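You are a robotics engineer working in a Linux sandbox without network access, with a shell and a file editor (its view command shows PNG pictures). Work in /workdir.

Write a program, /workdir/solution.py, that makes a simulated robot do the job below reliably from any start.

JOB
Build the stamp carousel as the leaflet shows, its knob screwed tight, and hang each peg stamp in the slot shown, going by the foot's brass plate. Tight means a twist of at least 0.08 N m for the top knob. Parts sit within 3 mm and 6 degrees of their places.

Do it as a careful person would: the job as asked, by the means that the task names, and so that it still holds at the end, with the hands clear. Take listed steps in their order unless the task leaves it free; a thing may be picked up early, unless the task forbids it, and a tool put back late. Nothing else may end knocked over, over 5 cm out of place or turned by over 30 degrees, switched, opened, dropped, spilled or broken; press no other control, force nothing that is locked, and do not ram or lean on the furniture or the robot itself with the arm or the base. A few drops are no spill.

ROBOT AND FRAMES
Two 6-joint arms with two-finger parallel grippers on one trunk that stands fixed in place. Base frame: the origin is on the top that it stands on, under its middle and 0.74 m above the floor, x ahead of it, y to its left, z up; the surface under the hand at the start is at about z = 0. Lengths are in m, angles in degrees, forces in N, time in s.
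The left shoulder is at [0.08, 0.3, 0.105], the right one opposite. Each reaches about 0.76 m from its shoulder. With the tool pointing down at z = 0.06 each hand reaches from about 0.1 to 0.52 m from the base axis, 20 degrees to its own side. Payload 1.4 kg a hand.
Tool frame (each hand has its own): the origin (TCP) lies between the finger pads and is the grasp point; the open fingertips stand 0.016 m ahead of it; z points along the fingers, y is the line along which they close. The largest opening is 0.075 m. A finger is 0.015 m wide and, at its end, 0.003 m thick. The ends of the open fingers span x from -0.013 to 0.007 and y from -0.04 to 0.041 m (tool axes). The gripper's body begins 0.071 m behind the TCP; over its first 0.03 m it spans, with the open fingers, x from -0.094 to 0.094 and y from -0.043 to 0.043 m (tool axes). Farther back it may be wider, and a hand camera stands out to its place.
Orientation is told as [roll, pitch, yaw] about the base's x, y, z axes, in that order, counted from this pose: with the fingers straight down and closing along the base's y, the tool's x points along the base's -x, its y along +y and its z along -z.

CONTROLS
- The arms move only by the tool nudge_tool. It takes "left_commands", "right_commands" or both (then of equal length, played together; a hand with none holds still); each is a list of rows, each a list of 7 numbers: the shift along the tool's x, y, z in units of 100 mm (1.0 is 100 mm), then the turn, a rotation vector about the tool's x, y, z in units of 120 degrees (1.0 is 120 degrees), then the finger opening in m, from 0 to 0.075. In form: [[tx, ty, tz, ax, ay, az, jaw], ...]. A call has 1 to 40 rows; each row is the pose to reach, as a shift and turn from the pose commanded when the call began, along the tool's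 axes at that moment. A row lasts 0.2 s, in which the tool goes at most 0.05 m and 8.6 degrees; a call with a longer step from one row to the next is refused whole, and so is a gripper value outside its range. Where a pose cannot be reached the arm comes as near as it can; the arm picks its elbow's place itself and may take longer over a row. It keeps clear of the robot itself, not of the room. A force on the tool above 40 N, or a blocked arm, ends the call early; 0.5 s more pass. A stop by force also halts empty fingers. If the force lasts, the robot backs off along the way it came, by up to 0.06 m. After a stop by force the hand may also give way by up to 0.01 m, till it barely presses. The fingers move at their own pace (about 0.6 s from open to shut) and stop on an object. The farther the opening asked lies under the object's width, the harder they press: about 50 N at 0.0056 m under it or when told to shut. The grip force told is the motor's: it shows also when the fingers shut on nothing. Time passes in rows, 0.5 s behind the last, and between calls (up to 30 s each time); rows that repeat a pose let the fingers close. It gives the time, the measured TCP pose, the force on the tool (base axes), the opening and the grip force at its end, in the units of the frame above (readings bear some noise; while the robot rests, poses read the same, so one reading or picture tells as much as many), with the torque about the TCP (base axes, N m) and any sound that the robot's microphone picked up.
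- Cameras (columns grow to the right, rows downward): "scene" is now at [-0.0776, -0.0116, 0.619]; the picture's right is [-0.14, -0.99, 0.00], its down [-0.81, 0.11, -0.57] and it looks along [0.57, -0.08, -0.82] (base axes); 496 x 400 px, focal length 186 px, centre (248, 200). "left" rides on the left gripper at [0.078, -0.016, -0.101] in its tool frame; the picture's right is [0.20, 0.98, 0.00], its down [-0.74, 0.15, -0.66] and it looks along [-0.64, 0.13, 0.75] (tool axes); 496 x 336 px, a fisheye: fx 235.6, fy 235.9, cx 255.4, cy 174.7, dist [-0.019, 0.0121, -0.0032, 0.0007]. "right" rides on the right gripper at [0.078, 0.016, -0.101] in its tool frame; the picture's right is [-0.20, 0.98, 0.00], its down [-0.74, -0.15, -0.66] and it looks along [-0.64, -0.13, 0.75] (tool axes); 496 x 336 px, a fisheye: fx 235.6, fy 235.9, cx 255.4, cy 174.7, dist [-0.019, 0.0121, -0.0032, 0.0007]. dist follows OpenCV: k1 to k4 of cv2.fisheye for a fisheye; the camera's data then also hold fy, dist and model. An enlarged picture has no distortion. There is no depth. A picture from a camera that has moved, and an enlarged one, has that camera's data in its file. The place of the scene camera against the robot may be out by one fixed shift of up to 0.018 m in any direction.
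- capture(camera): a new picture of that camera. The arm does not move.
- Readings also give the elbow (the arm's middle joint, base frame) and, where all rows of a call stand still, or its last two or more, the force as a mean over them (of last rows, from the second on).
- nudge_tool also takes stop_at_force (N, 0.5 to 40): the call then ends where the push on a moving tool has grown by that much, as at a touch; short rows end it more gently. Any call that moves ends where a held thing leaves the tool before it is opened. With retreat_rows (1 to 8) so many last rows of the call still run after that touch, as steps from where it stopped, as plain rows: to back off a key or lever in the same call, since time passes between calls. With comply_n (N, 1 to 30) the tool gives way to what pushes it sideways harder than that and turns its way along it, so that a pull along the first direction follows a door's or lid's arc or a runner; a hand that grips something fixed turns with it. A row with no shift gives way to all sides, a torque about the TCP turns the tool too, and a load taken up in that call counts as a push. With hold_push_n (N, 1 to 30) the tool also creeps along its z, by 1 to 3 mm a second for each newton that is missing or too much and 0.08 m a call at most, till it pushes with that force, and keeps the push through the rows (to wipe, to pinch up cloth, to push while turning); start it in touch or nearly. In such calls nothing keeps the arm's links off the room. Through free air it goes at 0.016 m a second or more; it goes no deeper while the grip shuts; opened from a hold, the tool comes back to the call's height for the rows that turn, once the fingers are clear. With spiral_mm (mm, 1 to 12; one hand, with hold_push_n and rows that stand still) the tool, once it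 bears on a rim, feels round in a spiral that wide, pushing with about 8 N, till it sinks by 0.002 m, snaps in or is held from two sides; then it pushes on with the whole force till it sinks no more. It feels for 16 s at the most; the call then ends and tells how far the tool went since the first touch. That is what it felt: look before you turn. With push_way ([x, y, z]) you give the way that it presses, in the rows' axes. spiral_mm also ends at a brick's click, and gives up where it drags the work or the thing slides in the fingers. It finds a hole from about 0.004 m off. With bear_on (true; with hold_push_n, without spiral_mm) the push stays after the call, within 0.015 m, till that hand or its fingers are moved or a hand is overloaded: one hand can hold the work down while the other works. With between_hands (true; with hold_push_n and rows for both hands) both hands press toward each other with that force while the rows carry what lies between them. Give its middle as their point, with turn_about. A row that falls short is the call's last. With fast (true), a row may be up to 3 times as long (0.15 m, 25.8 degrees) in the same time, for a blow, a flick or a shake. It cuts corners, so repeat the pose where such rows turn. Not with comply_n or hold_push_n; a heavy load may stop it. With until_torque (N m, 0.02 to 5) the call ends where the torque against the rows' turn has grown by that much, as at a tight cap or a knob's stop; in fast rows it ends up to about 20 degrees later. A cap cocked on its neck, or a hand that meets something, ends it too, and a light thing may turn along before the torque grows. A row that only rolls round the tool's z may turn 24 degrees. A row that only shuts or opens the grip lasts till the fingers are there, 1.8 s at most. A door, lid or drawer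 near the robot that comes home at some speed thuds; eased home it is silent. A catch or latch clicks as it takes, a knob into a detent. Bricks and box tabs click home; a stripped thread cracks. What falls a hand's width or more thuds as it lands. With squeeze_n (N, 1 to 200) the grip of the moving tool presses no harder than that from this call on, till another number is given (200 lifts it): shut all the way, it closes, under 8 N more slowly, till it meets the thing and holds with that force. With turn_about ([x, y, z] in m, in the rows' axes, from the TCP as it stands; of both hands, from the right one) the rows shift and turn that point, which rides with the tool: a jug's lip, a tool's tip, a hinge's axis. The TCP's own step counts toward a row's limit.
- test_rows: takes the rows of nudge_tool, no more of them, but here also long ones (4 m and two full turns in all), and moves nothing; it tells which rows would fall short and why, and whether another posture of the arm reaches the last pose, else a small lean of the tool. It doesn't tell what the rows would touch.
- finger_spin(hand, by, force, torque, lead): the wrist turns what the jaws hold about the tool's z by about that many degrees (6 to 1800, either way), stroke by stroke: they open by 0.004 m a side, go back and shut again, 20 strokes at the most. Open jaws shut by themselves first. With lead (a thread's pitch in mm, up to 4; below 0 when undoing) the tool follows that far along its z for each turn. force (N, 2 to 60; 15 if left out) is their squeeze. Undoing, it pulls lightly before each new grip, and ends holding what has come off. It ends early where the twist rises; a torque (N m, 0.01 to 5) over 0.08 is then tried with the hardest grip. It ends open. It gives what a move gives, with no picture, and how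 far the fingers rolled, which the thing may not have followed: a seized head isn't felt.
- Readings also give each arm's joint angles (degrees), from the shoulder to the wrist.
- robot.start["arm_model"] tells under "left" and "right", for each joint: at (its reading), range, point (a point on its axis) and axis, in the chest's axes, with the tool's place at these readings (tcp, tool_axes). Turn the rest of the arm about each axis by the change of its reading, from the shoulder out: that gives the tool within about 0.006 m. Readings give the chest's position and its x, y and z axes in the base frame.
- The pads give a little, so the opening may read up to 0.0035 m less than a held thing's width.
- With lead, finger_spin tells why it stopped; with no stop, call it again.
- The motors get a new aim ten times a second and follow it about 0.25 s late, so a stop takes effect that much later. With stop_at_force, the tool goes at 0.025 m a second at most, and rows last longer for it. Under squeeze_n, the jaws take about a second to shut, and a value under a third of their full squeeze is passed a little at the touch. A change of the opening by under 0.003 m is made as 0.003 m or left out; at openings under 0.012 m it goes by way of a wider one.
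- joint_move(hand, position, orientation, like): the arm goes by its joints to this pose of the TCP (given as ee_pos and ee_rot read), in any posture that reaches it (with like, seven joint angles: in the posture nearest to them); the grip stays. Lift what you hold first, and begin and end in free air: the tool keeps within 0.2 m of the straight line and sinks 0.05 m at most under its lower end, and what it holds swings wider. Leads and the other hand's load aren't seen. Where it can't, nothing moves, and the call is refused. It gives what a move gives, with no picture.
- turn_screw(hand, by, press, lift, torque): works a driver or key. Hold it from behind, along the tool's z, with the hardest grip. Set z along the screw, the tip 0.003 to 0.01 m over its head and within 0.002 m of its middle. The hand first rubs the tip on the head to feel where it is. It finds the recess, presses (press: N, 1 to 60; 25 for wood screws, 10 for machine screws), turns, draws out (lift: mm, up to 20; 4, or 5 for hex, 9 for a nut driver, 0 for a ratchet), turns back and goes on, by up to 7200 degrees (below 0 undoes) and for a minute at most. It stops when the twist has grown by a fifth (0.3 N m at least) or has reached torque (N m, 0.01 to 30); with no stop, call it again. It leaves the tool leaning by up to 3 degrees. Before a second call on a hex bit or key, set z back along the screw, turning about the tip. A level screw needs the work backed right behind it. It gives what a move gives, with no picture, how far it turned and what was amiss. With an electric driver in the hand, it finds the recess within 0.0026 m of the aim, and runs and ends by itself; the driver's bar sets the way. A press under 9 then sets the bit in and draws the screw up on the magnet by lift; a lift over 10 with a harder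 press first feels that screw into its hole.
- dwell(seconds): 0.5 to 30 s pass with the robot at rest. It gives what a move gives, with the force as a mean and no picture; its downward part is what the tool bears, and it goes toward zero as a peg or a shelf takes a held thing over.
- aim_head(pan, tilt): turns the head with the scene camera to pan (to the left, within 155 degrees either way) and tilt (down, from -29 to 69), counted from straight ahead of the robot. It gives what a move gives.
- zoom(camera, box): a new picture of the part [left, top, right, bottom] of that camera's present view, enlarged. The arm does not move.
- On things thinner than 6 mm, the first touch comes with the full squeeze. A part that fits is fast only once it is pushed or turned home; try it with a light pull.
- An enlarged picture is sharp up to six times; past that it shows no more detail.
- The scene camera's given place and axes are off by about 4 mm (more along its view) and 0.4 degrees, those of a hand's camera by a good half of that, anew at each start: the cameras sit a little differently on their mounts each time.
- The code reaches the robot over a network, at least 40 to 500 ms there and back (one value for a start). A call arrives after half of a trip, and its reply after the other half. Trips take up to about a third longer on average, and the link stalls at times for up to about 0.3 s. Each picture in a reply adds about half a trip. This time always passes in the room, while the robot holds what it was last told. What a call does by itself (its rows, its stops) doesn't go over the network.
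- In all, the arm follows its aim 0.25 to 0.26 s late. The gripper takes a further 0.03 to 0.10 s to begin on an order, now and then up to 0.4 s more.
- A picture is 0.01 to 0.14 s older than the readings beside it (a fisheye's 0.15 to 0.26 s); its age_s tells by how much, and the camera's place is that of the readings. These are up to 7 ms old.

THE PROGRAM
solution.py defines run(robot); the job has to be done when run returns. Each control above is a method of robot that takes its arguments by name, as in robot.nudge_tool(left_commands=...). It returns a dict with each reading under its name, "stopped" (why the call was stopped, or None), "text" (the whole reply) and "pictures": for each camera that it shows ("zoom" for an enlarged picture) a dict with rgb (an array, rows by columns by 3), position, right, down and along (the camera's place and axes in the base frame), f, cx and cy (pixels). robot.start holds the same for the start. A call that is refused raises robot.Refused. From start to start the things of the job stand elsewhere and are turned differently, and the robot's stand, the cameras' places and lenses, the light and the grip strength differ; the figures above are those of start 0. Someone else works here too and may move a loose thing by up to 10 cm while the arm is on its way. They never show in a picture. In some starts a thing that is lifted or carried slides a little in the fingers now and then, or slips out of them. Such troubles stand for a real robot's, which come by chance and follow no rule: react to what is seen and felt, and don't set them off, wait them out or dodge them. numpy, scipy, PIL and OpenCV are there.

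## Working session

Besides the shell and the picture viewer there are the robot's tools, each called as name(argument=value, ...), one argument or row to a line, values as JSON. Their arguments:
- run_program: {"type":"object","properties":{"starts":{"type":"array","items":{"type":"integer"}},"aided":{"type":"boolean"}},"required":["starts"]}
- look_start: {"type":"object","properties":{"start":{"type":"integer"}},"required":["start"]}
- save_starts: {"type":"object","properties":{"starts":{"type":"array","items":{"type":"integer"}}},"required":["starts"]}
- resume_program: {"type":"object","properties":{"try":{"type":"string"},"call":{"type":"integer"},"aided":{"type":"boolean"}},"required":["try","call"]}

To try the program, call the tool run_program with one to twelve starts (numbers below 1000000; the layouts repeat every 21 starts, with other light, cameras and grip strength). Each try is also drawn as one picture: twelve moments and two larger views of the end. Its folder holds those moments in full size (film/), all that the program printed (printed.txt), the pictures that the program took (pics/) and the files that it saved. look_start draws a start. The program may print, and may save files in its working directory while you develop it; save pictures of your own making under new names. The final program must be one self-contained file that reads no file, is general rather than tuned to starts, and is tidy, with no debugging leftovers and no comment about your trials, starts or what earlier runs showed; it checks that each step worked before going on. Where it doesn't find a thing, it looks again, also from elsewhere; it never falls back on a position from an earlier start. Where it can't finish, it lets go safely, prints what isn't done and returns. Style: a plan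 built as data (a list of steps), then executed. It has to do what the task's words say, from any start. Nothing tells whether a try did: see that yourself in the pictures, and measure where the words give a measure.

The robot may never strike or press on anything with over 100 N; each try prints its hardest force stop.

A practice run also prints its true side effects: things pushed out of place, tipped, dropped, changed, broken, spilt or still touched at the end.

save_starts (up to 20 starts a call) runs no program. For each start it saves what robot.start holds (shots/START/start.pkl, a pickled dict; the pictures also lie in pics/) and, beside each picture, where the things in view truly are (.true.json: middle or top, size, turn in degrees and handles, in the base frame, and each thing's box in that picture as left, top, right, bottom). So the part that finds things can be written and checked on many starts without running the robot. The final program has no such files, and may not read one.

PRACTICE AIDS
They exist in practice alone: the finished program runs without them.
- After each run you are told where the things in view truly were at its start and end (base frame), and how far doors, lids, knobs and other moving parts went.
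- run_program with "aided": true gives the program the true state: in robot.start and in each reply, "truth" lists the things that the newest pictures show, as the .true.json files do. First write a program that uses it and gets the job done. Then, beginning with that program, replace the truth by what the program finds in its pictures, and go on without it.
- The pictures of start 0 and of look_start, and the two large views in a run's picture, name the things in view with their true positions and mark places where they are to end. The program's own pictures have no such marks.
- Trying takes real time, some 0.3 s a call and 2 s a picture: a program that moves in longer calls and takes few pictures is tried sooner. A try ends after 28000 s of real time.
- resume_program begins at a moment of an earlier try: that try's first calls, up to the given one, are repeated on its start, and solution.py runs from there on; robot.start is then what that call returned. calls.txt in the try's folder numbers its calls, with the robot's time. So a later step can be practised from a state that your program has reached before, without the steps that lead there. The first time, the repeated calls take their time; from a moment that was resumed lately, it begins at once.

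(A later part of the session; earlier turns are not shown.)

```bash
cd /workdir && cat src/f_*.py src/g_*.py
```

```text
# ---------------------------------------------------------------- the arms

DOWN = np.diag([-1.0, 1.0, -1.0])
WRIST_TO_TOOL = np.array([[0, 0, 1.0], [0, 1, 0], [-1, 0, 0]])
JOINT_LOW, JOINT_HIGH = vec(-148, -88, 2, -88, 2, -118) * DEG, vec(173, 118, 175, 88, 178, 118) * DEG
UPPER_ARM, FOREARM, WRIST, TOOL = 0.264, vec(0.245, 0, 0.06), 0.074, vec(0.1664, 0, -0.044)
BACKLASH = 0.08 * DEG
PLAY = vec(0.55 * MM, 0.55 * MM, 0.55 * MM, 0.16 * DEG, 0.16 * DEG, 0.16 * DEG)
OPEN = 0.075


def tool_axes(yaw, tilt):
    """Fingers pointing down, leaning by `tilt` toward `yaw`, and closing level."""
    return rot_z(yaw) @ rot_y(-tilt) @ DOWN


def joint_margin(q):
    return -np.pi if q is None else float(min((q - JOINT_LOW).min(), (JOINT_HIGH - q).min()))


def spare_reach(q):
    """How much farther the arm could stretch."""
    return (UPPER_ARM + norm(FOREARM)) * (1 - np.cos((q[2] - np.arctan2(FOREARM[2], FOREARM[0])) / 2))


def carried(parent, rest, x=None, at=None):
    """Pose and slopes of a thing that sits at `rest` on a parent (pose, slopes), off by the unknowns x[at]."""
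    pose = parent[0] @ (rest if at is None else rest.nudged(x[at]))
    slopes = parent[1].copy()
    slopes[:3] -= skew(pose.p - parent[0].p) @ slopes[3:]
    if at is not None:
        slopes[:3, at.start:at.start + 3] += parent[0].R
        slopes[3:, at.start + 3:at.stop] += parent[0].R
    return pose, slopes


class Arm:
    """An arm's kinematics, its last readings, and how its true pose differs from them."""

    def __init__(self, name, belief, start):
        self.name, self.belief = name, belief
        self.side = 1 if name == 'left' else -1
        self.shoulder = vec(0.06, 0.3 * self.side, 0.105)
        belief.reset(name, [5 * MM, 5 * MM, 3 * MM] + list(vec(0.6, 0.8, 0.8, 1.8, 1.5, 3.0) * DEG))
        belief.reset(name + ' play', PLAY)
        belief.reset(name + ' eye', [2.2 * MM] * 3 + [0.25 * DEG] * 3)
        self.lag, self.base_angle = 0.0, 0.0
        self.read(start)
        self.command, self.droop, self.jaw = self.reading, np.zeros(6), OPEN
        self.target, self.way_back, self.mishaps = None, [], []
        self.mount = self.reading.inverse() @ View(start['pictures'][name]).stated
        self.shapes = dict(palm=palm_shape(self.side), finger={s: finger_shape(s) for s in (1, -1)}, rim={s: rim_shape(s) for s in (1, -1)})

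    def chain(self, q):
        """The tool's pose, and a point and the axis of each joint."""
        s = -self.side
        R = rot_z(s * q[0])
        points, axes = [self.shoulder, self.shoulder + 0.02 * R[:, 0]], [s * UP] + [R[:, 1]] * 3
        for angle, link in ((q[1], UPPER_ARM * UP), (q[2] - np.pi / 2, FOREARM), (q[3], vec(WRIST, 0, 0))):
            R = R @ rot_y(angle)
            points.append(points[-1] + R @ link)
        axes.append(-s * R[:, 2])
        R = R @ rot_z(-s * (q[4] - np.pi / 2))
        axes.append(s * R[:, 0])
        R = R @ rot_x(s * q[5])
        return Pose(points[-1] + R @ TOOL, R @ WRIST_TO_TOOL), np.array(points + points[-1:]), np.array(axes)

    def solve(self, pose):
        """The joint angles of a tool pose, or None where it is too far."""
        s = -self.side
        M = pose.R @ WRIST_TO_TOOL.T
        wrist = pose.p - M @ TOOL - self.shoulder
        heading = azimuth(wrist)
        M = rot_z(-heading) @ M
        pitch = np.arctan2(-M[2, 0], M[0, 0])
        r, z = np.hypot(wrist[0], wrist[1]) - 0.02 - WRIST * np.cos(pitch), wrist[2] + WRIST * np.sin(pitch)
        a, b, d = UPPER_ARM, norm(FOREARM), np.hypot(r, z)
        if not 0.03 < d < a + b - 0.002:
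            return None
        lean = np.arctan2(r, z) - np.arccos((a * a + d * d - b * b) / (2 * a * d))
        elbow = np.pi - np.arccos((a * a + b * b - d * d) / (2 * a * b)) + np.arctan2(FOREARM[2], FOREARM[0])
        return vec(s * heading, lean, elbow, pitch - lean - elbow + np.pi / 2,
                   np.pi / 2 - s * np.arcsin(np.clip(M[1, 0], -1, 1)), s * np.arctan2(-M[1, 2], M[1, 1]))

    def read(self, reply):
        R = Rotation.from_euler('xyz', reply[self.name + '_ee_rot'], degrees=True).as_matrix() @ DOWN
        self.reading = Pose(reply[self.name + '_ee_pos'], R)
        self.joints = self.solve(self.reading)
        if self.joints is None:
            self.joints = np.delete(reply[self.name + '_joint angles'], 2) * DEG
        self.opening = reply[self.name + '_grip_width']
        self.pass_through(self.joints)

    def pass_through(self, q):
        """Follows the base joint's backlash."""
        if abs(q[0] - self.base_angle) > BACKLASH:
            self.lag = float(np.clip(self.lag - (q[0] - self.base_angle), -BACKLASH, BACKLASH))
            self.base_angle = q[0]

    def errors(self, x):
        own = x[self.belief.at[self.name]]
        return own[:3], own[3:] + vec(self.lag, 0, 0, 0, 0, 0), x[self.belief.at[self.name + ' play']]

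    def tool(self, x):
        """The tool's true pose and its slopes."""
        shift, offsets, play = self.errors(x)
        pose, points, axes = self.chain(self.joints + offsets)
        slopes, first = np.zeros((6, len(x))), self.belief.at[self.name].start
        slopes[:3, first:first + 3] = np.eye(3)
        slopes[:, first + 3:first + 9] = np.c_[np.cross(axes, pose.p - points), axes].T
        slopes[:, self.belief.at[self.name + ' play']] = np.eye(6)
        return pose.shifted(shift).nudged(play), slopes

    @property
    def pose(self):
        return self.tool(self.belief.x)[0]

    @property
    def aim(self):
        """The reading at which the arm should come to rest under its present command."""
        return self.command.nudged(self.droop)

    def joints_for(self, pose):
        """The joint readings at which the tool truly has this pose, or None."""
        shift, offsets, play = self.errors(self.belief.x)
        q = self.solve(pose.nudged(-play).shifted(-shift))
        return None if q is None else q - offsets

    def pose_at(self, q):
        shift, offsets, play = self.errors(self.belief.x)
        return self.chain(q + offsets)[0].shifted(shift).nudged(play)

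    def bodies(self, tool, own_camera):
        """The hand as a camera sees it."""
        bodies = {f'{self.name} palm': (self.shapes['palm'][:1 if own_camera else None], *tool)}
        for s in (1, -1):
            finger = carried(tool, Pose([0, s * self.opening / 2, 0]))
            bodies[f'{self.name} finger {s}'] = (self.shapes['finger'][s], *finger)
            if own_camera:
                bodies[f'rim {s}'] = (self.shapes['rim'][s], *finger)
        return bodies
# ---------------------------------------------------------------- what the robot believes

SCENE_DOUBT = [10 * MM] * 3 + [0.4 * DEG] * 3


class Trouble(Exception):
    """Something is not as the step expects it."""


def table_doubt(part, pose, shift, turn):
    return [shift, shift, 0, 0, 0, turn if part.keyed or not upright(pose) else 0]


class Part:
    """A part rests on its parent: the table (None), another part, or the arm that holds it."""

    def __init__(self, name):
        self.name, self.shape = name, shape_of(name)
        self.kind = 'lstamp' if name in LARGE else 'sstamp' if name in SMALL else name.rstrip('12')
        self.parent, self.rest, self.pivot, self.last_place = None, None, 0.0, None
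        self.middle = max(piece.points[:, 2].max() for piece in self.shape) / 2
        self.keyed = name in ('foot', 'lwheel', 'swheel')

    @property
    def known(self):
        return self.rest is not None and (not isinstance(self.parent, Part) or self.parent.known)

    @property
    def loose(self):
        return self.known and self.parent is None

    @property
    def held(self):
        return self.known and isinstance(self.parent, Arm)

    @property
    def mounted(self):
        return self.rest is not None and isinstance(self.parent, Part)

    @property
    def slack(self):
        """How far a touch may move the part on its parent."""
        if self.parent is None:
            return self.doubt(*table_doubt(self, self.rest, 2, 2))
        if self.held:
            return self.doubt(3, 0.3, 3, 1.5, 7, 1.5)
        return self.doubt(1, 1, 0.4, 1, 1, 2 * self.keyed)

    def doubt(self, *sigma):
        """The covariance of a shift (mm) and a turn (degrees) about the point at which the part is held or hangs."""
        mix = np.diag(np.repeat([MM, DEG], 3) * sigma)
        mix[:3, 3:] = skew(self.rest.axis * self.pivot) @ mix[3:, 3:]
        return mix @ mix.T


class Sighting:
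    """A picture, made ready for fitting."""

    def __init__(self, camera, view, white):
        self.camera, self.view = camera, view
        self.image = cv2.GaussianBlur((view.rgb / white).astype(np.float32), (0, 0), 0.6)


def table_colour(view):
    """The table's colour in a picture: the lighter of the untinted pixels where the table should be."""
    grid = np.stack(np.meshgrid(np.arange(0.12, 0.52, 0.004), np.arange(-0.3, 0.3, 0.004), [0.0]), -1).reshape(-1, 3)
    X = view.stated.inverse()(grid)
    uv = view.project(X)
    colours = sample(view.rgb.astype(np.float32), uv[view.shows(uv) & (X[:, 2] > 0)])
    tint = colours / colours.mean(1, keepdims=True).clip(1)
    colours = colours[np.linalg.norm(tint - np.median(tint, 0), axis=1) < 0.1]
    light = colours.mean(1)
    return np.median(colours[(light >= np.percentile(light, 45)) & (light <= np.percentile(light, 90))], 0)


class World:
    """The robot's controls and cameras, and one joint estimate of cameras, arms and parts."""

    def __init__(self, robot):
        self.robot, self.belief = robot, Belief()
        self.belief.reset('scene', SCENE_DOUBT)
        self.arms = {name: Arm(name, self.belief, robot.start) for name in ('left', 'right')}
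        self.parts = {name: Part(name) for name in PART_NAMES}
        for name in PART_NAMES:
            self.belief.reset(name, np.zeros(6))
        self.foot = self.parts['foot']
        self.white, self.full_view, self.fence = {}, {}, fence_around([(0.5, 0.3), (0.5, -0.3)])

    def call(self, control, **arguments):
        try:
            reply = getattr(self.robot, control)(**arguments)
        except self.robot.Refused as refusal:
            raise Trouble(f'{control} was refused: {refusal}') from None
        if 'left_ee_pos' in reply:
            for arm in self.arms.values():
                arm.read(reply)
        return reply

    # -- poses

    def frames(self, x):
        """Pose and slopes of the table (None), both tools and every known part."""
        frames = {None: (Pose(), np.zeros((6, len(x))))}
        frames.update({arm: arm.tool(x) for arm in self.arms.values()})
        for part in self.parts.values():
            if part.known:
                frames[part] = carried(frames[part.parent], part.rest, x, self.belief.at[part.name])
        return frames

    def pose(self, thing):
        return self.frames(self.belief.x)[thing][0]

    def local(self, part):
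        """A part's pose on its parent."""
        return part.rest.nudged(self.belief.x[self.belief.at[part.name]])

    def put(self, part, parent, rest, sigma, pivot=0.0):
        """Notes that a part rests on a parent, within this shift (mm) and turn (degrees) about its pivot."""
        part.parent, part.rest, part.pivot = parent, rest, pivot
        self.belief.reset(part.name, part.doubt(*sigma))

    def lay(self, part, pose, shift, turn):
        """Notes that a part rests on the table."""
        self.put(part, None, pose, table_doubt(part, pose, shift, turn), part.middle)

    def unsettle(self, part, *sigma):
        """Notes that a part may have moved on its parent by this shift (mm) and turn (degrees)."""
        self.belief.loosen(part.name, part.doubt(*sigma))

    def lose(self, part):
        """Notes that a part is not where it was thought to be."""
        part.last_place = self.pose(part).p
        self.forget(part)

    def forget(self, part):
        part.parent, part.rest = None, None

    @contextmanager
    def supposing(self):
        """Within it parts may be put elsewhere; afterwards all is as before."""
        x, P = self.belief.x.copy(), self.belief.P.copy()
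        places = {part: (part.parent, part.rest, part.pivot) for part in self.parts.values()}
        try:
            yield
        finally:
            self.belief.x, self.belief.P = x, P
            for part, place in places.items():
                part.parent, part.rest, part.pivot = place

    def unknown(self):
        return [part for part in self.parts.values() if part.rest is None]

    def camera(self, name, view, x):
        if name == 'scene':
            return carried((Pose(), np.zeros((6, len(x)))), view.stated, x, self.belief.at['scene'])
        arm = self.arms[name]
        return carried(arm.tool(x), Pose(arm.mount.p, arm.reading.R.T @ view.stated.R), x, self.belief.at[name + ' eye'])

    def bodies(self, camera, x):
        frames = self.frames(x)
        bodies = {part.name: (part.shape, *frames[part]) for part in self.parts.values() if part.known}
        for arm in self.arms.values():
            bodies.update(arm.bodies(frames[arm], own_camera=arm.name == camera))
        return bodies

    # -- pictures

    def sighting(self, camera, view):
        if camera not in self.white:
            self.white[camera] = table_colour(view)
        return Sighting(camera, view, self.white[camera])

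    def capture(self, camera):
        self.full_view[camera] = View(self.call('capture', camera=camera)['pictures'][camera])
        return self.sighting(camera, self.full_view[camera])

    def zoom(self, camera, point, width):
        """An enlarged picture that shows about this width around a point."""
        view = self.full_view[camera]
        if camera == 'scene':
            place = self.camera(camera, view, self.belief.x)[0]
        else:
            arm = self.arms[camera]
            place = arm.pose @ arm.mount.nudged(self.belief.x[self.belief.at[camera + ' eye']])
        X = place.inverse()(point)
        half = np.clip(width * view.f[0] / norm(X), 83, 300) / 2 * vec(1, view.height / view.width if camera == 'scene' else 1)
        centre = np.clip(view.project(X), half, vec(view.width, view.height) - half)
        reply = self.call('zoom', camera=camera, box=[float(v) for v in np.r_[centre - half, centre + half]])
        return self.sighting(camera, View(reply['pictures']['zoom']))

    def panorama(self):
        """The whole work area in six enlarged pictures of the scene camera, joined."""
        view = self.full_view['scene']
        size = vec(view.width, view.height) * view.f[0] / 1080
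        corner = view.project(view.stated.inverse()(vec(0.29, 0, 0))) - size * [1.5, 1]
        tiles = [[self.call('zoom', camera='scene', box=[float(v) for v in np.r_[corner + size * [i, j], corner + size * [i + 1, j + 1]]])
                  ['pictures']['zoom'] for i in range(3)] for j in range(2)]
        joined = np.vstack([np.hstack([tile['rgb'] for tile in row]) for row in tiles])
        return self.sighting('scene', View(dict(tiles[0][0], rgb=joined)))

    def fit(self, sighting, names, P=None, aligned=False):
        return fit_picture(self.belief.x, self.belief.P if P is None else P, sighting.view, sighting.image,
                           lambda x: self.camera(sighting.camera, sighting.view, x), lambda x: self.bodies(sighting.camera, x),
                           names, aligned)

    def fit_alone(self, sighting, part):
        """How well a part suits a picture if nothing else may move, and its best pose on its parent. Learns nothing."""
        at, alone = self.belief.at[part.name], np.zeros_like(self.belief.P)
        alone[at, at] = self.belief.P[at, at]
        x, _, tallies = self.fit(sighting, [part.name], alone)
        return tallies.get(part.name, Tally()), part.rest.nudged(x[at])

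    def measure(self, sighting, names=None, aligned=False):
        """Learns from a picture. Returns {name: True or False} for the bodies that it confirms or refutes."""
        names = names or [part.name for part in self.parts.values() if part.known]
        x, P, tallies = self.fit(sighting, names, aligned=aligned)
        poor = [name for name, tally in tallies.items() if tally.share < 0.6]
        if poor:
            good, nudged = [name for name in tallies if name not in poor], {}
            for name in poor:
                if name in self.parts and tallies[name].count > 10:
                    slack = {name: self.parts[name].slack}
                    tally = self.fit(sighting, good + [name], self.belief.loosened({**nudged, **slack}), aligned)[2].get(name, Tally())
                    if tally.share > max(0.7, tallies[name].share + 0.15) and tally.found > 10:
                        good, nudged, tallies[name] = good + [name], {**nudged, **slack}, tally
            x, P, _ = self.fit(sighting, [name for name in tallies if tallies[name].share > 0.5], self.belief.loosened(nudged), aligned)
        self.belief.x, self.belief.P = x, P
        self.tallies = tallies
        return {name: bool(tally.share > 0.5) for name, tally in tallies.items()
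                if tally.share > 0.5 and tally.found > 5 or tally.share < 0.35 and tally.against > max(6, 0.45 * tally.count)}
```

```bash
cd /workdir && cat src/h_*.py src/i_*.py
```

```text
# ---------------------------------------------------------------- finding parts

WORK_AREA = ((0.07, 0.57), (-0.41, 0.41))


def probes(part):
    """Points within the part's main pieces, by material, the most telling material first."""
    groups = {}
    for piece in part.shape:
        if piece.kind != 'mark' and piece.material != 'steel' and piece.radius > 0.012:
            reach = np.abs(piece.points[:, :2]).max()
            rings = ((0.35, 0), (0.6, 0), (0.92, 0)) if reach > 0.03 else ((0.8, -0.7), (0.8, 0.7))
            groups[piece.material] = np.vstack([circle(out * reach, piece.centre[2] + up * piece.half_height, 10) for out, up in rings])
    return sorted(groups.items(), key=lambda item: (item[0] in ('white', 'grey'), item[0] == ('hub' if part.keyed else 'wood')))


def lying(part):
    """The poses in which a part that has toppled can lie on the table over the origin."""
    if part.kind not in ('lstamp', 'sstamp', 'sleeve', 'knob'):
        return []
    points = np.vstack([piece.points for piece in part.shape]) - part.middle * UP
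    R = max((rot_y(angle) for angle in np.arange(88, 100) * DEG), key=lambda R: (points @ R[2]).min())
    pose = Pose(-(points @ R[2]).min() * UP, R) @ Pose(-part.middle * UP)
    return [Pose(R=rot_z(angle)) @ pose for angle in np.arange(0, 360, 20) * DEG]


class Finder:
    """Looks in one picture for parts whose place is not known."""

    def __init__(self, world, sighting):
        self.world, self.sighting, self.maps = world, sighting, {}
        self.grid = np.stack(np.meshgrid(*(np.arange(low, high, 3 * MM) for low, high in WORK_AREA), [0.0]), -1).reshape(-1, 3)
        self.update()

    def update(self):
        """Notes which pixels are explained by what is known."""
        world, view = self.world, self.sighting.view
        self.camera = world.camera(self.sighting.camera, view, world.belief.x)[0]
        bodies = {name: body[:2] for name, body in world.bodies(self.sighting.camera, world.belief.x).items()}
        self.taken = np.zeros((view.height, view.width), np.uint8)
        for outline in outlines(view, self.camera, bodies):
            self.taken |= outline.mask(view, 1)

    def suits(self, material, points):
        """How well the colours at each set of points suit the material, leaving out those that are hidden."""
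        if material not in self.maps:
            self.maps[material] = likeness(self.sighting.image, material).astype(np.float32)
        X = self.camera.inverse()(points)
        uv = self.sighting.view.project(X)
        clear = (sample(self.taken, uv) == 0) & self.sighting.view.shows(uv) & (X[..., 2] > 0)
        return (sample(self.maps[material], uv) * clear).sum(-1) / np.maximum(clear.sum(-1), 0.5 * clear.shape[-1])

    def candidates(self, part, rests, count):
        """The poses at which the picture's colours suit the part best."""
        groups, found = probes(part), []
        for rest in rests:
            places, score = self.grid, 1.0
            for material, points in groups:
                score = score * self.suits(material, places[:, None] + rest(points))
                places, score = places[score > 0.08], score[score > 0.08]
            material, points = groups[0]
            middle = rest(points).mean(0)
            around = circle(np.linalg.norm(rest(points) - middle, axis=1).max() + 0.02, 0, 12)
            score = score * (1 - self.suits(material, places[:, None] + middle + around))
            found += [(score[i], rest.shifted(places[i])) for i in np.argsort(-score)[:300]]
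        best = []
        for score, pose in sorted(found, key=lambda item: -item[0]):
            middle = groups[0][1].mean(0)
            if len(best) < count and all(norm(pose(middle) - other(middle)) > 0.02 or pose.axis @ other.axis < 0.6 for other in best):
                best.append(pose)
        return best

    def turned_right(self, part, pose):
        """The foot with its plate, or a wheel with its slots, where the picture has them."""
        angles = np.arange(0, 360, 2) * DEG
        if part.name == 'foot':
            material, sign, points = 'brass', 1, np.array([[x, y, DIM['foot']['h']] for x in (33, 43) for y in (-15, -8, 0, 8, 15)]) * MM
        else:
            slots, first, radius = SLOTS[part.name]
            material, sign = 'wood', -1
            points = np.array([(radius + more) * level(first + k * 2 * np.pi / slots) + 2 * MM * UP for k in range(slots) for more in (0, 0.005, 0.01)])
        shifts = [vec(x, y, 0) * MM for x in (-4, -2, 0, 2, 4) for y in (-4, -2, 0, 2, 4)]
        turned_points = np.array([points @ rot_z(a).T for a in angles])
        score = sign * self.suits(material, pose.p + np.array(shifts)[:, None, None] + turned_points)
        return Pose(pose.p, rot_z(angles[cv2.blur(score.max(0)[None].astype(np.float32), (3, 1)).argmax()]))

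    def tried(self, part, pose):
        """How well the part suits the picture near this pose, and the pose at which it suits best."""
        world = self.world
        world.lay(part, pose, 3, 4 if upright(pose) else 10)
        tally, pose = world.fit_alone(self.sighting, part)
        world.forget(part)
        colour = min(self.suits(material, pose(points)) for material, points in probes(part))
        return tally.likeness * min(1, tally.count / 12) * min(1, colour / 0.35), pose

    def best(self, part, rests):
        poses = self.candidates(part, rests, 2 if part.keyed else 5)
        results = [self.tried(part, self.turned_right(part, pose) if part.keyed else pose) for pose in poses]
        return max(results, key=lambda result: result[0], default=(0, None))

    def find(self, parts):
        """Places those of these parts in the world that the picture shows."""
        for part in sorted(parts, key=lambda part: part.name not in LARGE):
            score, pose = self.best(part, [Pose()])
            if score < 0.9 and part.last_place is not None:
                score, pose = max((score, pose), self.best(part, lying(part)), key=lambda result: result[0])
            if score > 0.68:
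                self.world.lay(part, pose, 100, 20)
                self.world.measure(self.sighting, [part.name], aligned=True)
                self.update()
# ---------------------------------------------------------------- room to move

def finger_points():
    z, back, thick = np.array(FINGER_SECTIONS[::-1], float).T
    points = []
    for depth in (16, 12, 8, 3, -3, -10, -18, -27, -36, -45, -54, -62):
        rear = np.interp(depth, z, back)
        for x in np.linspace(rear, 7, int(np.clip((7 - rear) / 5, 3, 9))):
            points += [[x, 0, depth, 0], [x, np.interp(depth, z, thick), depth, 0]]
    return np.array(points) * MM


def palm_balls(side):
    balls = [[x, y, -68, 6] for x in np.linspace(-88, 1, 10) for y in np.linspace(-37, 37, 8)]
    balls += [[x, y, -82, 13] for x in np.linspace(-81, -6, 5) for y in (-30, 0, 30)]
    balls += [[-44, 0, z, 32] for z in (-110, -140, -170)] + [[-84, 0, -102, 19]]
    balls += [[-16 + 88 * t, -16 * side * t, -123 + 7 * t, 8] for t in np.linspace(0, 1, 9)] + [[88, -18 * side, -112, 20]]
    return np.array(balls) * MM


def cylinders_of(part):
    """Upright cylinders around the part's pieces: height of the middle, radius, half height."""
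    rows = []
    for piece in part.shape:
        if piece.kind != 'mark':
            top = piece.points[:, 2].max()
            bottom = piece.points[:, 2].min() - piece.thickness
            rows.append([(top + bottom) / 2, np.hypot(*piece.points[:, :2].T).max(), (top - bottom) / 2])
    return np.array(rows)


def skin_points(part):
    """Points on the part's surface, as balls of no size."""
    rings = [circle(radius, middle + up * half, int(12 + radius / 0.002)) for middle, radius, half in cylinders_of(part) for up in (-1, 0, 1)]
    return np.pad(np.vstack(rings), ((0, 0), (0, 1)))


FLIGHT_FLOOR, SPINDLE_TOP = 62 * MM, DIM['foot']['z3'] * MM
FINGER_POINTS = finger_points()
PALM_BALLS = {side: palm_balls(side) for side in (1, -1)}
# The robot's mast and the columns of its arms: middle, axis, radius, half height.
FIXTURES = [[0, 0, 0.35, 0, 0, 1, 0.065, 0.35], [0.06, 0.3, 0.07, 0, 0, 1, 0.048, 0.075], [0.06, -0.3, 0.07, 0, 0, 1, 0.048, 0.075]]


def hand_balls(arm, opening, load=None):
    """Balls (x, y, z, radius) in the tool's frame for a hand and its load (part, pose in the hand)."""
    finger = FINGER_POINTS + [0, opening / 2, 0, 0]
    balls = [finger, finger * [1, -1, 1, 1], PALM_BALLS[arm.side]]
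    if load:
        skin = skin_points(load[0])
        skin[:, :3] = load[1](skin[:, :3])
        balls.append(skin)
    return np.vstack(balls)


class Space:
    """The things that a hand has to keep clear of."""

    def __init__(self, world, without=()):
        frames, rows, self.owners = world.frames(world.belief.x), list(FIXTURES), [None] * (1 + len(FIXTURES))
        for part in world.parts.values():
            if part.known and part not in without and not part.held:
                pose = frames[part][0]
                rows += [[*pose(middle * UP), *pose.axis, radius, half] for middle, radius, half in cylinders_of(part)]
                self.owners += [part] * len(cylinders_of(part))
        self.rows, self.fence = np.array(rows), world.fence
        self.floor = FLIGHT_FLOOR if world.foot.known else SPINDLE_TOP + 0.025

    def gaps(self, pose, balls):
        """The distance of the balls from the table and from each other thing, up to 3 cm."""
        points, radii = pose(balls[:, :3]), balls[:, 3:]
        size = np.hypot(self.rows[:, 6], self.rows[:, 7])[:, None] + 0.03
        near = np.all((self.rows[:, :3] + size > (points - radii).min(0)) & (self.rows[:, :3] - size < (points + radii).max(0)), 1)
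        middle, axis, (radius, half) = self.rows[near, :3], self.rows[near, 3:6], self.rows[near, 6:].T
        along = points @ axis.T - np.sum(middle * axis, 1)
        square_distance = np.sum(points ** 2, 1)[:, None] - 2 * points @ middle.T + np.sum(middle ** 2, 1)
        side, end = np.sqrt(np.maximum(square_distance - along ** 2, 0)) - radius, np.abs(along) - half
        distance = np.minimum(np.maximum(side, end), 0) + np.hypot(np.maximum(side, 0), np.maximum(end, 0))
        gaps = np.full(len(self.rows), 0.03)
        gaps[near] = (distance - radii).min(0)
        return np.minimum(np.r_[(points[:, 2:] - radii).min(), gaps], 0.03)

    def outreach(self, pose, balls):
        """How far low parts of the hand stand out of the area where the parts were laid out."""
        points = pose(balls[:, :3])
        beyond = (points[:, :2] @ self.fence[:, :2].T + self.fence[:, 2]).max(1) + balls[:, 3]
        return float((beyond - 0.3 * (points[:, 2] - balls[:, 3])).max())


def fence_around(points):
    """The sides (normal, offset) of the smallest box along the base's axes that holds these places."""
    low, high = np.min(points, 0), np.max(points, 0)
    return np.array([[1, 0, -high[0]], [0, 1, -high[1]], [-1, 0, 0.0], [0, -1, low[1]]])


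def line(a, b, step=0.012):
    """Poses from a to b, without a."""
    twist = a.twist_to(b)
    count = int(np.ceil(max(norm(twist[:3]) / step, norm(twist[3:]) / (5 * DEG), 1)))
    return [a.nudged(twist * (k + 1) / count) for k in range(count)]


def swing(arm, a, b):
    """Tool poses on the way between two sets of joint angles, without the first."""
    count = int(np.ceil(max(np.abs(b - a).max() / (4 * DEG), norm(arm.pose_at(a).p - arm.pose_at(b).p) / 0.012, 1)))
    return [arm.pose_at(a + (b - a) * (k + 1) / count) for k in range(count)]


def raised(arm, pose, height):
    """Joint angles for this pose lifted to a height, with the fingers leaning out as far as that takes."""
    top = Pose([pose.p[0], pose.p[1], max(height, pose.p[2])], pose.R)
    across = np.cross(unit((pose.p - arm.shoulder) * [1, 1, 0]), UP)
    for lean in np.arange(0, 61, 4) * DEG:
        q = arm.joints_for(Pose(top.p, rot(across * lean) @ top.R))
        if joint_margin(q) > (3 * DEG if top.p[2] > pose.p[2] else 0):
            return q
    return None


def route(space, arm, start, goal, balls):
    """The lowest way from one pose to another that keeps well clear of everything, or None."""
    first, last = arm.joints_for(start), arm.joints_for(goal)
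    if first is None or joint_margin(last) < 0:
        return None
    ends = [(pose.p, space.gaps(pose, balls)) for pose in (start, goal)]
    best, best_slack, tops = None, -0.008, [first, last]
    lowest = min(max(pose.p[2], pose.p[2] + space.floor - (pose(balls[:, :3])[:, 2] - balls[:, 3]).min()) for pose in (start, goal))
    for height in np.arange(lowest, max(0.3, lowest, start.p[2], goal.p[2]) + 0.01, 0.015):
        tops = [top if q is None else q for top, q in zip(tops, (raised(arm, start, height), raised(arm, goal, height)))]
        corners = [first, *tops, last]
        legs = [swing(arm, a, b) for a, b in zip(corners, corners[1:]) if norm(a - b) > 1e-4]
        slack = 0.0
        for pose in (pose for leg in legs for pose in leg):
            wanted = np.min([gaps - 0.002 + 0.1 * norm(pose.p - p) for p, gaps in ends], 0).clip(None, 0.016)
            gaps = space.gaps(pose, balls)
            slack = min(slack, (gaps - wanted).min() if np.all(gaps > wanted.clip(None, 0.004)) else -1)
            if slack < best_slack:
                break
        if slack == 0:
            return legs
        if slack > best_slack:
            best, best_slack = legs, slack
    return best
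```

```bash
cd /workdir && cat src/j_*.py src/k_*.py
```

```text
# ---------------------------------------------------------------- choosing how to hold a part

FINGER_END, HOVER, STROKE = vec(2, 0, 16) * MM, 40 * MM, 100 * DEG
SPINS = np.arange(36) * 10 * DEG
# For each kind of part: its width where it is held, and how far above its underside the fingers end.
HOLD = dict(collar=(26, 1.0), sleeve=(20.6, 23), lwheel=(23.6, 6), swheel=(23.6, 6), knob=(26.2, 9), lstamp=(19.8, 35.5), sstamp=(17.2, 30))


class Grip:
    """One arm's way to hold a part; `on_part` is the tool's pose in the part's frame."""

    def __init__(self, arm, part, on_part):
        self.arm, self.part, self.on_part = arm, part, on_part
        self.height, self.tilt = on_part(FINGER_END)[2], angle_between(on_part.axis, -UP)
        self.width = HOLD[part.kind][0] * MM
        self.wide, self.ajar = self.width + 0.015, self.width + 0.009
        self.hover = max(HOVER, FLIGHT_FLOOR - (self.height if self.tilt < 42 * DEG else 0.005))

    def tool(self, pose, spin):
        """The tool's pose for the part at `pose`, turned by `spin` about the part's axis."""
        return pose @ Pose(R=rot_z(spin)) @ self.on_part


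def grip_from_above(arm, part, tilt):
    height = HOLD[part.kind][1] * MM + max(5 * MM * np.sin(tilt), -9 * MM * np.sin(tilt))
    return Grip(arm, part, Pose(height * UP, tool_axes(0, tilt)) @ Pose(-FINGER_END))


def grips_across(arm, part, pose):
    """Grips on a part that lies on its side."""
    for yaw in azimuth(pose.axis) + vec(0, np.pi):
        for tilt in vec(-37, -30, -20, -8, 8, 20, 30, 37) * DEG:
            tool = Pose(pose((HOLD[part.kind][1] + 6) * MM * UP), tool_axes(yaw, tilt)) @ Pose(vec(1, 0, 4.5) * MM - FINGER_END)
            yield Grip(arm, part, pose.inverse() @ tool)


def unease(arm, checks):
    """The cost of a move [(space, tool pose, balls)]: nearness to things, limits, and poses that went wrong."""
    margin, strain, reach, gaps, palm = np.pi, 0.0, 0.0, {}, PALM_BALLS[arm.side]
    for _, pose, _ in checks:
        q = arm.joints_for(pose)
        margin = min(margin, joint_margin(q))
        if margin < 2.5 * DEG or spare_reach(q) < 12 * MM or (pose(palm[:, :3])[:, 2] - palm[:, 3]).min() < 10 * MM:
            return np.inf
        stretch = max(0, 0.06 - spare_reach(q))
        strain = max(strain, ((q[4] - np.pi / 2) / (50 * DEG)) ** 2 + (q[5] / (100 * DEG)) ** 2 + (stretch / 0.015) ** 2)
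    for space, pose, balls in checks:
        gaps[space] = np.minimum(gaps.get(space, 1.0), space.gaps(pose, balls)[1:])
        if gaps[space].min() < 0.8 * MM:
            return np.inf
        reach = max(reach, space.outreach(pose, balls))
    crowding = sum(np.sum((np.maximum(0, 12 - gap / MM) / 3.5) ** 2) for gap in gaps.values())
    repeats = sum(5 * np.exp(-(norm(twist[3:]) / (25 * DEG)) ** 2 - (norm(twist[:2]) / 0.05) ** 2) for twist in map(pose.twist_to, arm.mishaps))
    return crowding + repeats + (max(0, 12 - margin / DEG) / 4) ** 2 + (max(0, reach / MM - 15) / 10) ** 2 + 0.5 * strain


class Pick:
    """A way to take a part: the grip, its spin about the part, and a sideways shift before the lift."""

    def __init__(self, cost, grip, spin, way_out):
        self.cost, self.grip, self.spin, self.way_out = cost, grip, spin, way_out


def way_out(world, part, space):
    """A sideways shift after which the part can be lifted straight up."""
    pose, skin = world.pose(part), skin_points(part)
    away = unit((pose.p - world.pose(world.foot).p) * [1, 1, 0])
    shifts = [0 * UP] + [length * rot_z(angle * DEG) @ away for length in (0.008, 0.016, 0.028) for angle in (0, 40, -40)]
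    room = [min(space.gaps(pose.shifted(shift + up * UP), skin)[1:].min() for up in (0.003, 0.02, HOVER, 0.06)) for shift in shifts]
    return shifts[int(np.argmax(np.minimum(room, 0.005)))]


def choose_pick(world, part, seat, arms):
    """The easiest way to take the part from the table so that it can go to its seat, or None."""
    space, pose, best = Space(world, [part]), world.pose(part), Pick(1e3, None, 0, 0 * UP)
    out, spins = way_out(world, part, space), SPINS if upright(pose) else SPINS[:1]
    for arm in arms:
        for grip in [grip_from_above(arm, part, tilt * DEG) for tilt in seat.tilts] if upright(pose) else grips_across(arm, part, pose):
            spread, shut = hand_balls(arm, grip.wide), hand_balls(arm, grip.width)
            picks = np.array([unease(arm, [(space, tool.shifted(up * UP), spread) for up in (0, 0.012, 0.025, grip.hover)]
                                     + [(space, tool.shifted(out + up * UP), shut) for up in ((0.003, HOVER) if out.any() else ())])
                              for tool in (grip.tool(pose, spin) for spin in spins)])
            if picks.min() + seat.price(grip) < best.cost:
                costs = picks[:, None] + [seat.cost(grip, spin) for spin in seat.spins] + seat.price(grip)
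                if part.keyed:
                    costs[np.abs(wrap(spins[:, None] - seat.spins, np.pi / 2)) > DEG] = np.inf
                if costs.min() < best.cost:
                    best = Pick(costs.min(), grip, spins[costs.min(1).argmin()], out)
    return best if best.grip else None


def choose_turn(seat, grips):
    """The easiest of these grips and its turn at the seat, or None."""
    options = [(seat.price(grip) + seat.cost(grip, turn), grip, turn) for grip in grips for turn in seat.spins[::9 if grip.part.keyed else 1]]
    cost, grip, turn = min(options, key=lambda option: option[0])
    return (grip, turn) if cost < np.inf else None


class Seat:
    """A place for a part: `home` on its `parent`. It tells what a grip costs there, at each of its `spins`."""
    spins, best_tilt = SPINS, 22

    def blockers(self):
        return []

    def price(self, grip):
        return ((grip.tilt / DEG - self.best_tilt) / 14) ** 2


class SpindleSeat(Seat):
    """A place on the spindle, at a height above the table."""
    tilts, best_tilt = (28, 34, 22, 38, 16), 26

    def __init__(self, world, part, height):
        self.parent, self.height, self.home = world.foot, height, Pose(height * UP)
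        self.space, self.foot = Space(world, [part]), world.pose(world.foot)
        self.over = self.foot.shifted((SPINDLE_TOP + 0.016) * UP)

    def lowest(self, grip):
        """How far down the hand can take the part before the spindle's top meets the gripper."""
        return max(self.height + 1 * MM, SPINDLE_TOP + 7 * MM - grip.height - 78 * MM / np.cos(min(grip.tilt, 45 * DEG)))

    def price(self, grip):
        return super().price(grip) + ((self.lowest(grip) - self.height) / 0.025) ** 2

    def cost(self, grip, spin):
        balls = hand_balls(grip.arm, grip.ajar)
        return unease(grip.arm, [(self.space, grip.tool(pose, spin), balls) for pose in (self.foot.shifted(self.lowest(grip) * UP), self.over)])


class StudSeat(SpindleSeat):
    """The threaded stud on the spindle's top. A spin is that at which a stroke of the knob begins."""
    tilts = (26, 30, 34, 22)

    def cost(self, grip, spin):
        balls, seated = hand_balls(grip.arm, grip.wide), self.foot @ self.home
        way = [(seated, spin - STROKE), (seated, spin - STROKE / 2), (seated, spin), (self.over, spin)]
        return unease(grip.arm, [(self.space, grip.tool(*place), balls) for place in way])


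class SlotSeat(Seat):
    """A wheel's slot. Its frame is that of a stamp hanging there, with x pointing out of the slot."""
    tilts = (22, 30, 14, 6, 36, -4, -14)

    def __init__(self, world, part, wheel, number):
        slots, first, radius = SLOTS[wheel]
        size, angle = DIM[part.kind], first + number * 2 * np.pi / slots
        self.parent, self.neck = world.parts[wheel], size['z3'] * MM
        self.home = Pose(radius * level(angle) + (DIM[wheel]['t'] * MM - self.neck) * UP, rot_z(angle))
        self.rim = DIM[wheel]['R'] * MM - radius
        self.entry = self.rim + (size['R'] + 4) * MM
        self.wheel, self.skin, self.space = world.pose(self.parent), skin_points(part), Space(world, [part])
        self.axes, self.over = self.wheel.R @ self.home.R, self.wheel @ self.at(0, HOVER)

    def at(self, out, up):
        return self.home @ Pose([out, 0, up])

    def blockers(self):
        """The loose parts that stand in the stamp's way into the slot."""
        gaps = np.min([self.space.gaps(self.wheel @ self.at(self.entry * share, 5 * MM), self.skin) for share in (0, 0.5, 1)], 0)
        return [owner for owner, gap in zip(self.space.owners, gaps) if gap < 4 * MM and owner and owner.loose and owner.name != 'foot']

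    def cost(self, grip, spin):
        """Beside the ease of the move, the camera should look along the slot, and not through the spindle."""
        shut, ajar = hand_balls(grip.arm, grip.width), hand_balls(grip.arm, grip.ajar)
        way = [(0, 0, ajar), (0, 0.015, ajar), (0, HOVER, ajar), (self.entry / 2, 0.005, shut), (self.entry, 0.005, shut), (self.entry, HOVER, shut)]
        tool = grip.tool(Pose(), spin)
        eye = tool(grip.arm.mount.p)
        view = 3 * tool.R[0, 1] ** 2 + 4 * (eye[0] < 0) * np.exp(-(eye[1] / eye[0] * norm(self.home.p[:2]) / 0.014) ** 2)
        return view + unease(grip.arm, [(self.space, grip.tool(self.wheel @ self.at(out, up), spin), balls) for out, up, balls in way])


class TableSeat(Seat):
    """A free place on the table."""
    tilts = (22, 30, 14, 6, 36, -4, -14)

    def __init__(self, space, home):
        self.parent, self.space, self.home = None, space, home
        self.spins = SPINS if upright(home) else SPINS[:1]

    def price(self, grip):
        return super().price(grip) if upright(self.home) else 0.0

    def cost(self, grip, spin):
        balls = hand_balls(grip.arm, grip.wide)
        return unease(grip.arm, [(self.space, grip.tool(self.home.shifted(up * UP), spin), balls) for up in (0, 0.02, grip.hover)])


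def spare_places(world, part, arm, count=3):
    """Roomy places on the table, away from the carousel and within easy reach of the arm, the best first."""
    space, foot = Space(world, [part]), world.pose(world.foot).p
    places = np.stack(np.meshgrid(np.arange(0.14, 0.49, 0.01), np.arange(-0.28, 0.29, 0.01), [0.0]), -1).reshape(-1, 3)
    room = (np.linalg.norm(places[:, None, :2] - space.rows[:, :2], axis=2) - space.rows[:, 6]).min(1)
    room = np.minimum(room, np.linalg.norm(places - foot, axis=1) - 0.135) - cylinders_of(part)[:, 1].max()
    stretch = np.abs(np.linalg.norm((places - arm.shoulder)[:, :2], axis=1) - 0.3)
    score = np.where(room > 0.012, np.minimum(room, 0.055) - 0.5 * np.maximum(stretch - 0.06, 0), -np.inf)
    for _ in range(count):
        if score.max() > -np.inf:
            best = places[score.argmax()]
            score[np.linalg.norm(places - best, axis=1) < 0.05] = -np.inf
            yield best
# ---------------------------------------------------------------- moving

SETTLED = np.repeat([1.5 * MM, 0.6 * DEG], 3)


def row(command, aim, jaw):
    twist = command.twist_to(aim)
    return [float(v) for v in (*(twist[:3] @ command.R / 0.1), *(twist[3:] @ command.R / (120 * DEG)), jaw)]


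def parking(arm):
    return Pose([0.22, 0.36 * arm.side, 0.25], tool_axes(10 * DEG * arm.side, 35 * DEG))


class Mover:
    """Moves the arms by their true poses."""

    def __init__(self, world):
        self.world, self.arms = world, list(world.arms.values())

    def load(self, arm):
        return next((part for part in self.world.parts.values() if part.held and part.parent is arm), None)

    def play(self, arm, aims, **options):
        """Plays aims, poses as the robot should come to read them, as rows. Returns why it was stopped, if it was."""
        before, commands = arm.reading, [aim.nudged(-arm.droop) for aim in aims]
        rows = [row(arm.command, command, arm.jaw) for command in commands]
        stopped = self.world.call('nudge_tool', **{arm.name + '_commands': rows}, **options)['stopped']
        arm.command = arm.reading.nudged(-arm.droop) if stopped else commands[-1]
        gone = before.twist_to(arm.reading)
        self.world.belief.fade(arm.name + ' play', 0.95 * np.exp(-norm(gone[:3]) / 0.1 - norm(gone[3:]) / (30 * DEG)), PLAY)
        part = self.load(arm)
        if part and stopped:
            self.world.call('dwell', seconds=1.0)
        if part and arm.opening < (HOLD[part.kind][0] - 6) * MM:
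            self.world.lose(part)
            arm.way_back = [arm.pose.shifted(HOVER * UP)]
            raise Trouble(f'{part.name} has slipped out of the fingers')
        return stopped

    def aims_along(self, arm, legs, pace):
        """Aims that take the tool along legs (lists of true poses), pausing after each. `pace` is a row's length."""
        aims, q, lag = [arm.aim], arm.joints, arm.lag
        for leg in legs:
            joints = [arm.joints_for(pose) for pose in leg]
            if min(joint_margin(angles) for angles in joints) < -0.5 * DEG:
                raise Trouble('a pose is out of reach')
            if abs(joints[-1][0] - q[0]) > 0.04 * DEG:
                lag = -np.sign(joints[-1][0] - q[0]) * BACKLASH
            poses = aims[-1:] + [arm.chain(angles + vec(arm.lag - lag, 0, 0, 0, 0, 0))[0] for angles in joints]
            steps = [a.twist_to(b) for a, b in zip(poses, poses[1:])]
            total = np.r_[0, np.cumsum([max(norm(step[:3]) / pace, norm(step[3:]) / (7.5 * DEG), 1e-6) for step in steps])]
            for at in np.linspace(0, total[-1], int(np.ceil(total[-1])) + 1)[1:]:
                k = min(np.searchsorted(total, at), len(steps)) - 1
                aims.append(poses[k].nudged(steps[k] * (at - total[k]) / (total[k + 1] - total[k])))
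            aims.append(aims[-1])
            q = joints[-1]
        return aims[1:] + aims[-1:]

    def follow(self, arm, legs, pace=0.03, free=False):
        """Takes the tool along legs and learns how far it rests from its command; in `free` air a large miss counts in full."""
        aims = self.aims_along(arm, legs, pace)
        for first in range(0, len(aims), 40):
            stopped = self.play(arm, aims[first:first + 40])
            if stopped:
                raise Trouble(stopped)
        miss = arm.aim.twist_to(arm.reading)
        arm.droop += 0.45 * miss.clip(-SETTLED, SETTLED) + free * (miss - miss.clip(-1.5 * SETTLED, 1.5 * SETTLED))

    def glide(self, arm, *goals, pace=0.012):
        """Straight moves from goal to goal. Returns how far the tool stays behind the last."""
        stops = [arm.pose, *goals]
        way = unit(stops[-1].p - stops[-2].p)
        self.follow(arm, [line(a, b) for a, b in zip(stops, stops[1:])], pace)
        return way @ (goals[-1].p - arm.pose.p)

    def settle(self, arm, goal, within, axes=np.eye(3)):
        """Corrects the tool till it is within these distances of the goal along these axes."""
        for _ in range(3):
            miss = arm.pose.twist_to(goal)
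            if np.all(np.abs(miss[:3] @ axes) < within) and norm(miss[3:]) < 1.2 * DEG:
                break
            self.glide(arm, goal, pace=0.006)

    def set_jaw(self, arm, opening, **options):
        arm.jaw = opening
        self.play(arm, [arm.aim] * 3, **options)

    def travel(self, arm, goal, opening=None):
        """Goes to a pose by a way that is clear of all things."""
        part = self.load(arm)
        balls = hand_balls(arm, max(arm.opening, opening or 0), part and (part, self.world.local(part)))
        space, arm.target = Space(self.world), goal
        legs = route(space, arm, arm.pose, goal, balls)
        if legs is None:
            halves = [route(space, arm, start, end, balls) for start, end in ((arm.pose, parking(arm)), (parking(arm), goal))]
            if None in halves:
                raise Trouble('there is no clear way')
            legs = halves[0] + halves[1]
        arm.jaw, arm.way_back = opening or arm.jaw, []
        if legs:
            self.follow(arm, legs, free=True)

    def back_out(self, arm):
        """Leaves a tight place by the way that was noted for it."""
        way, arm.way_back = arm.way_back, []
        joints = [raised(arm, pose.shifted(-1 * MM * UP), pose.p[2]) for pose in way]
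        way = [arm.pose_at(q) for q in joints if q is not None]
        if way:
            self.glide(arm, *way, pace=0.008)

    def park(self, arm):
        if norm(arm.pose.p - parking(arm).p) > 0.02:
            self.travel(arm, parking(arm))
```

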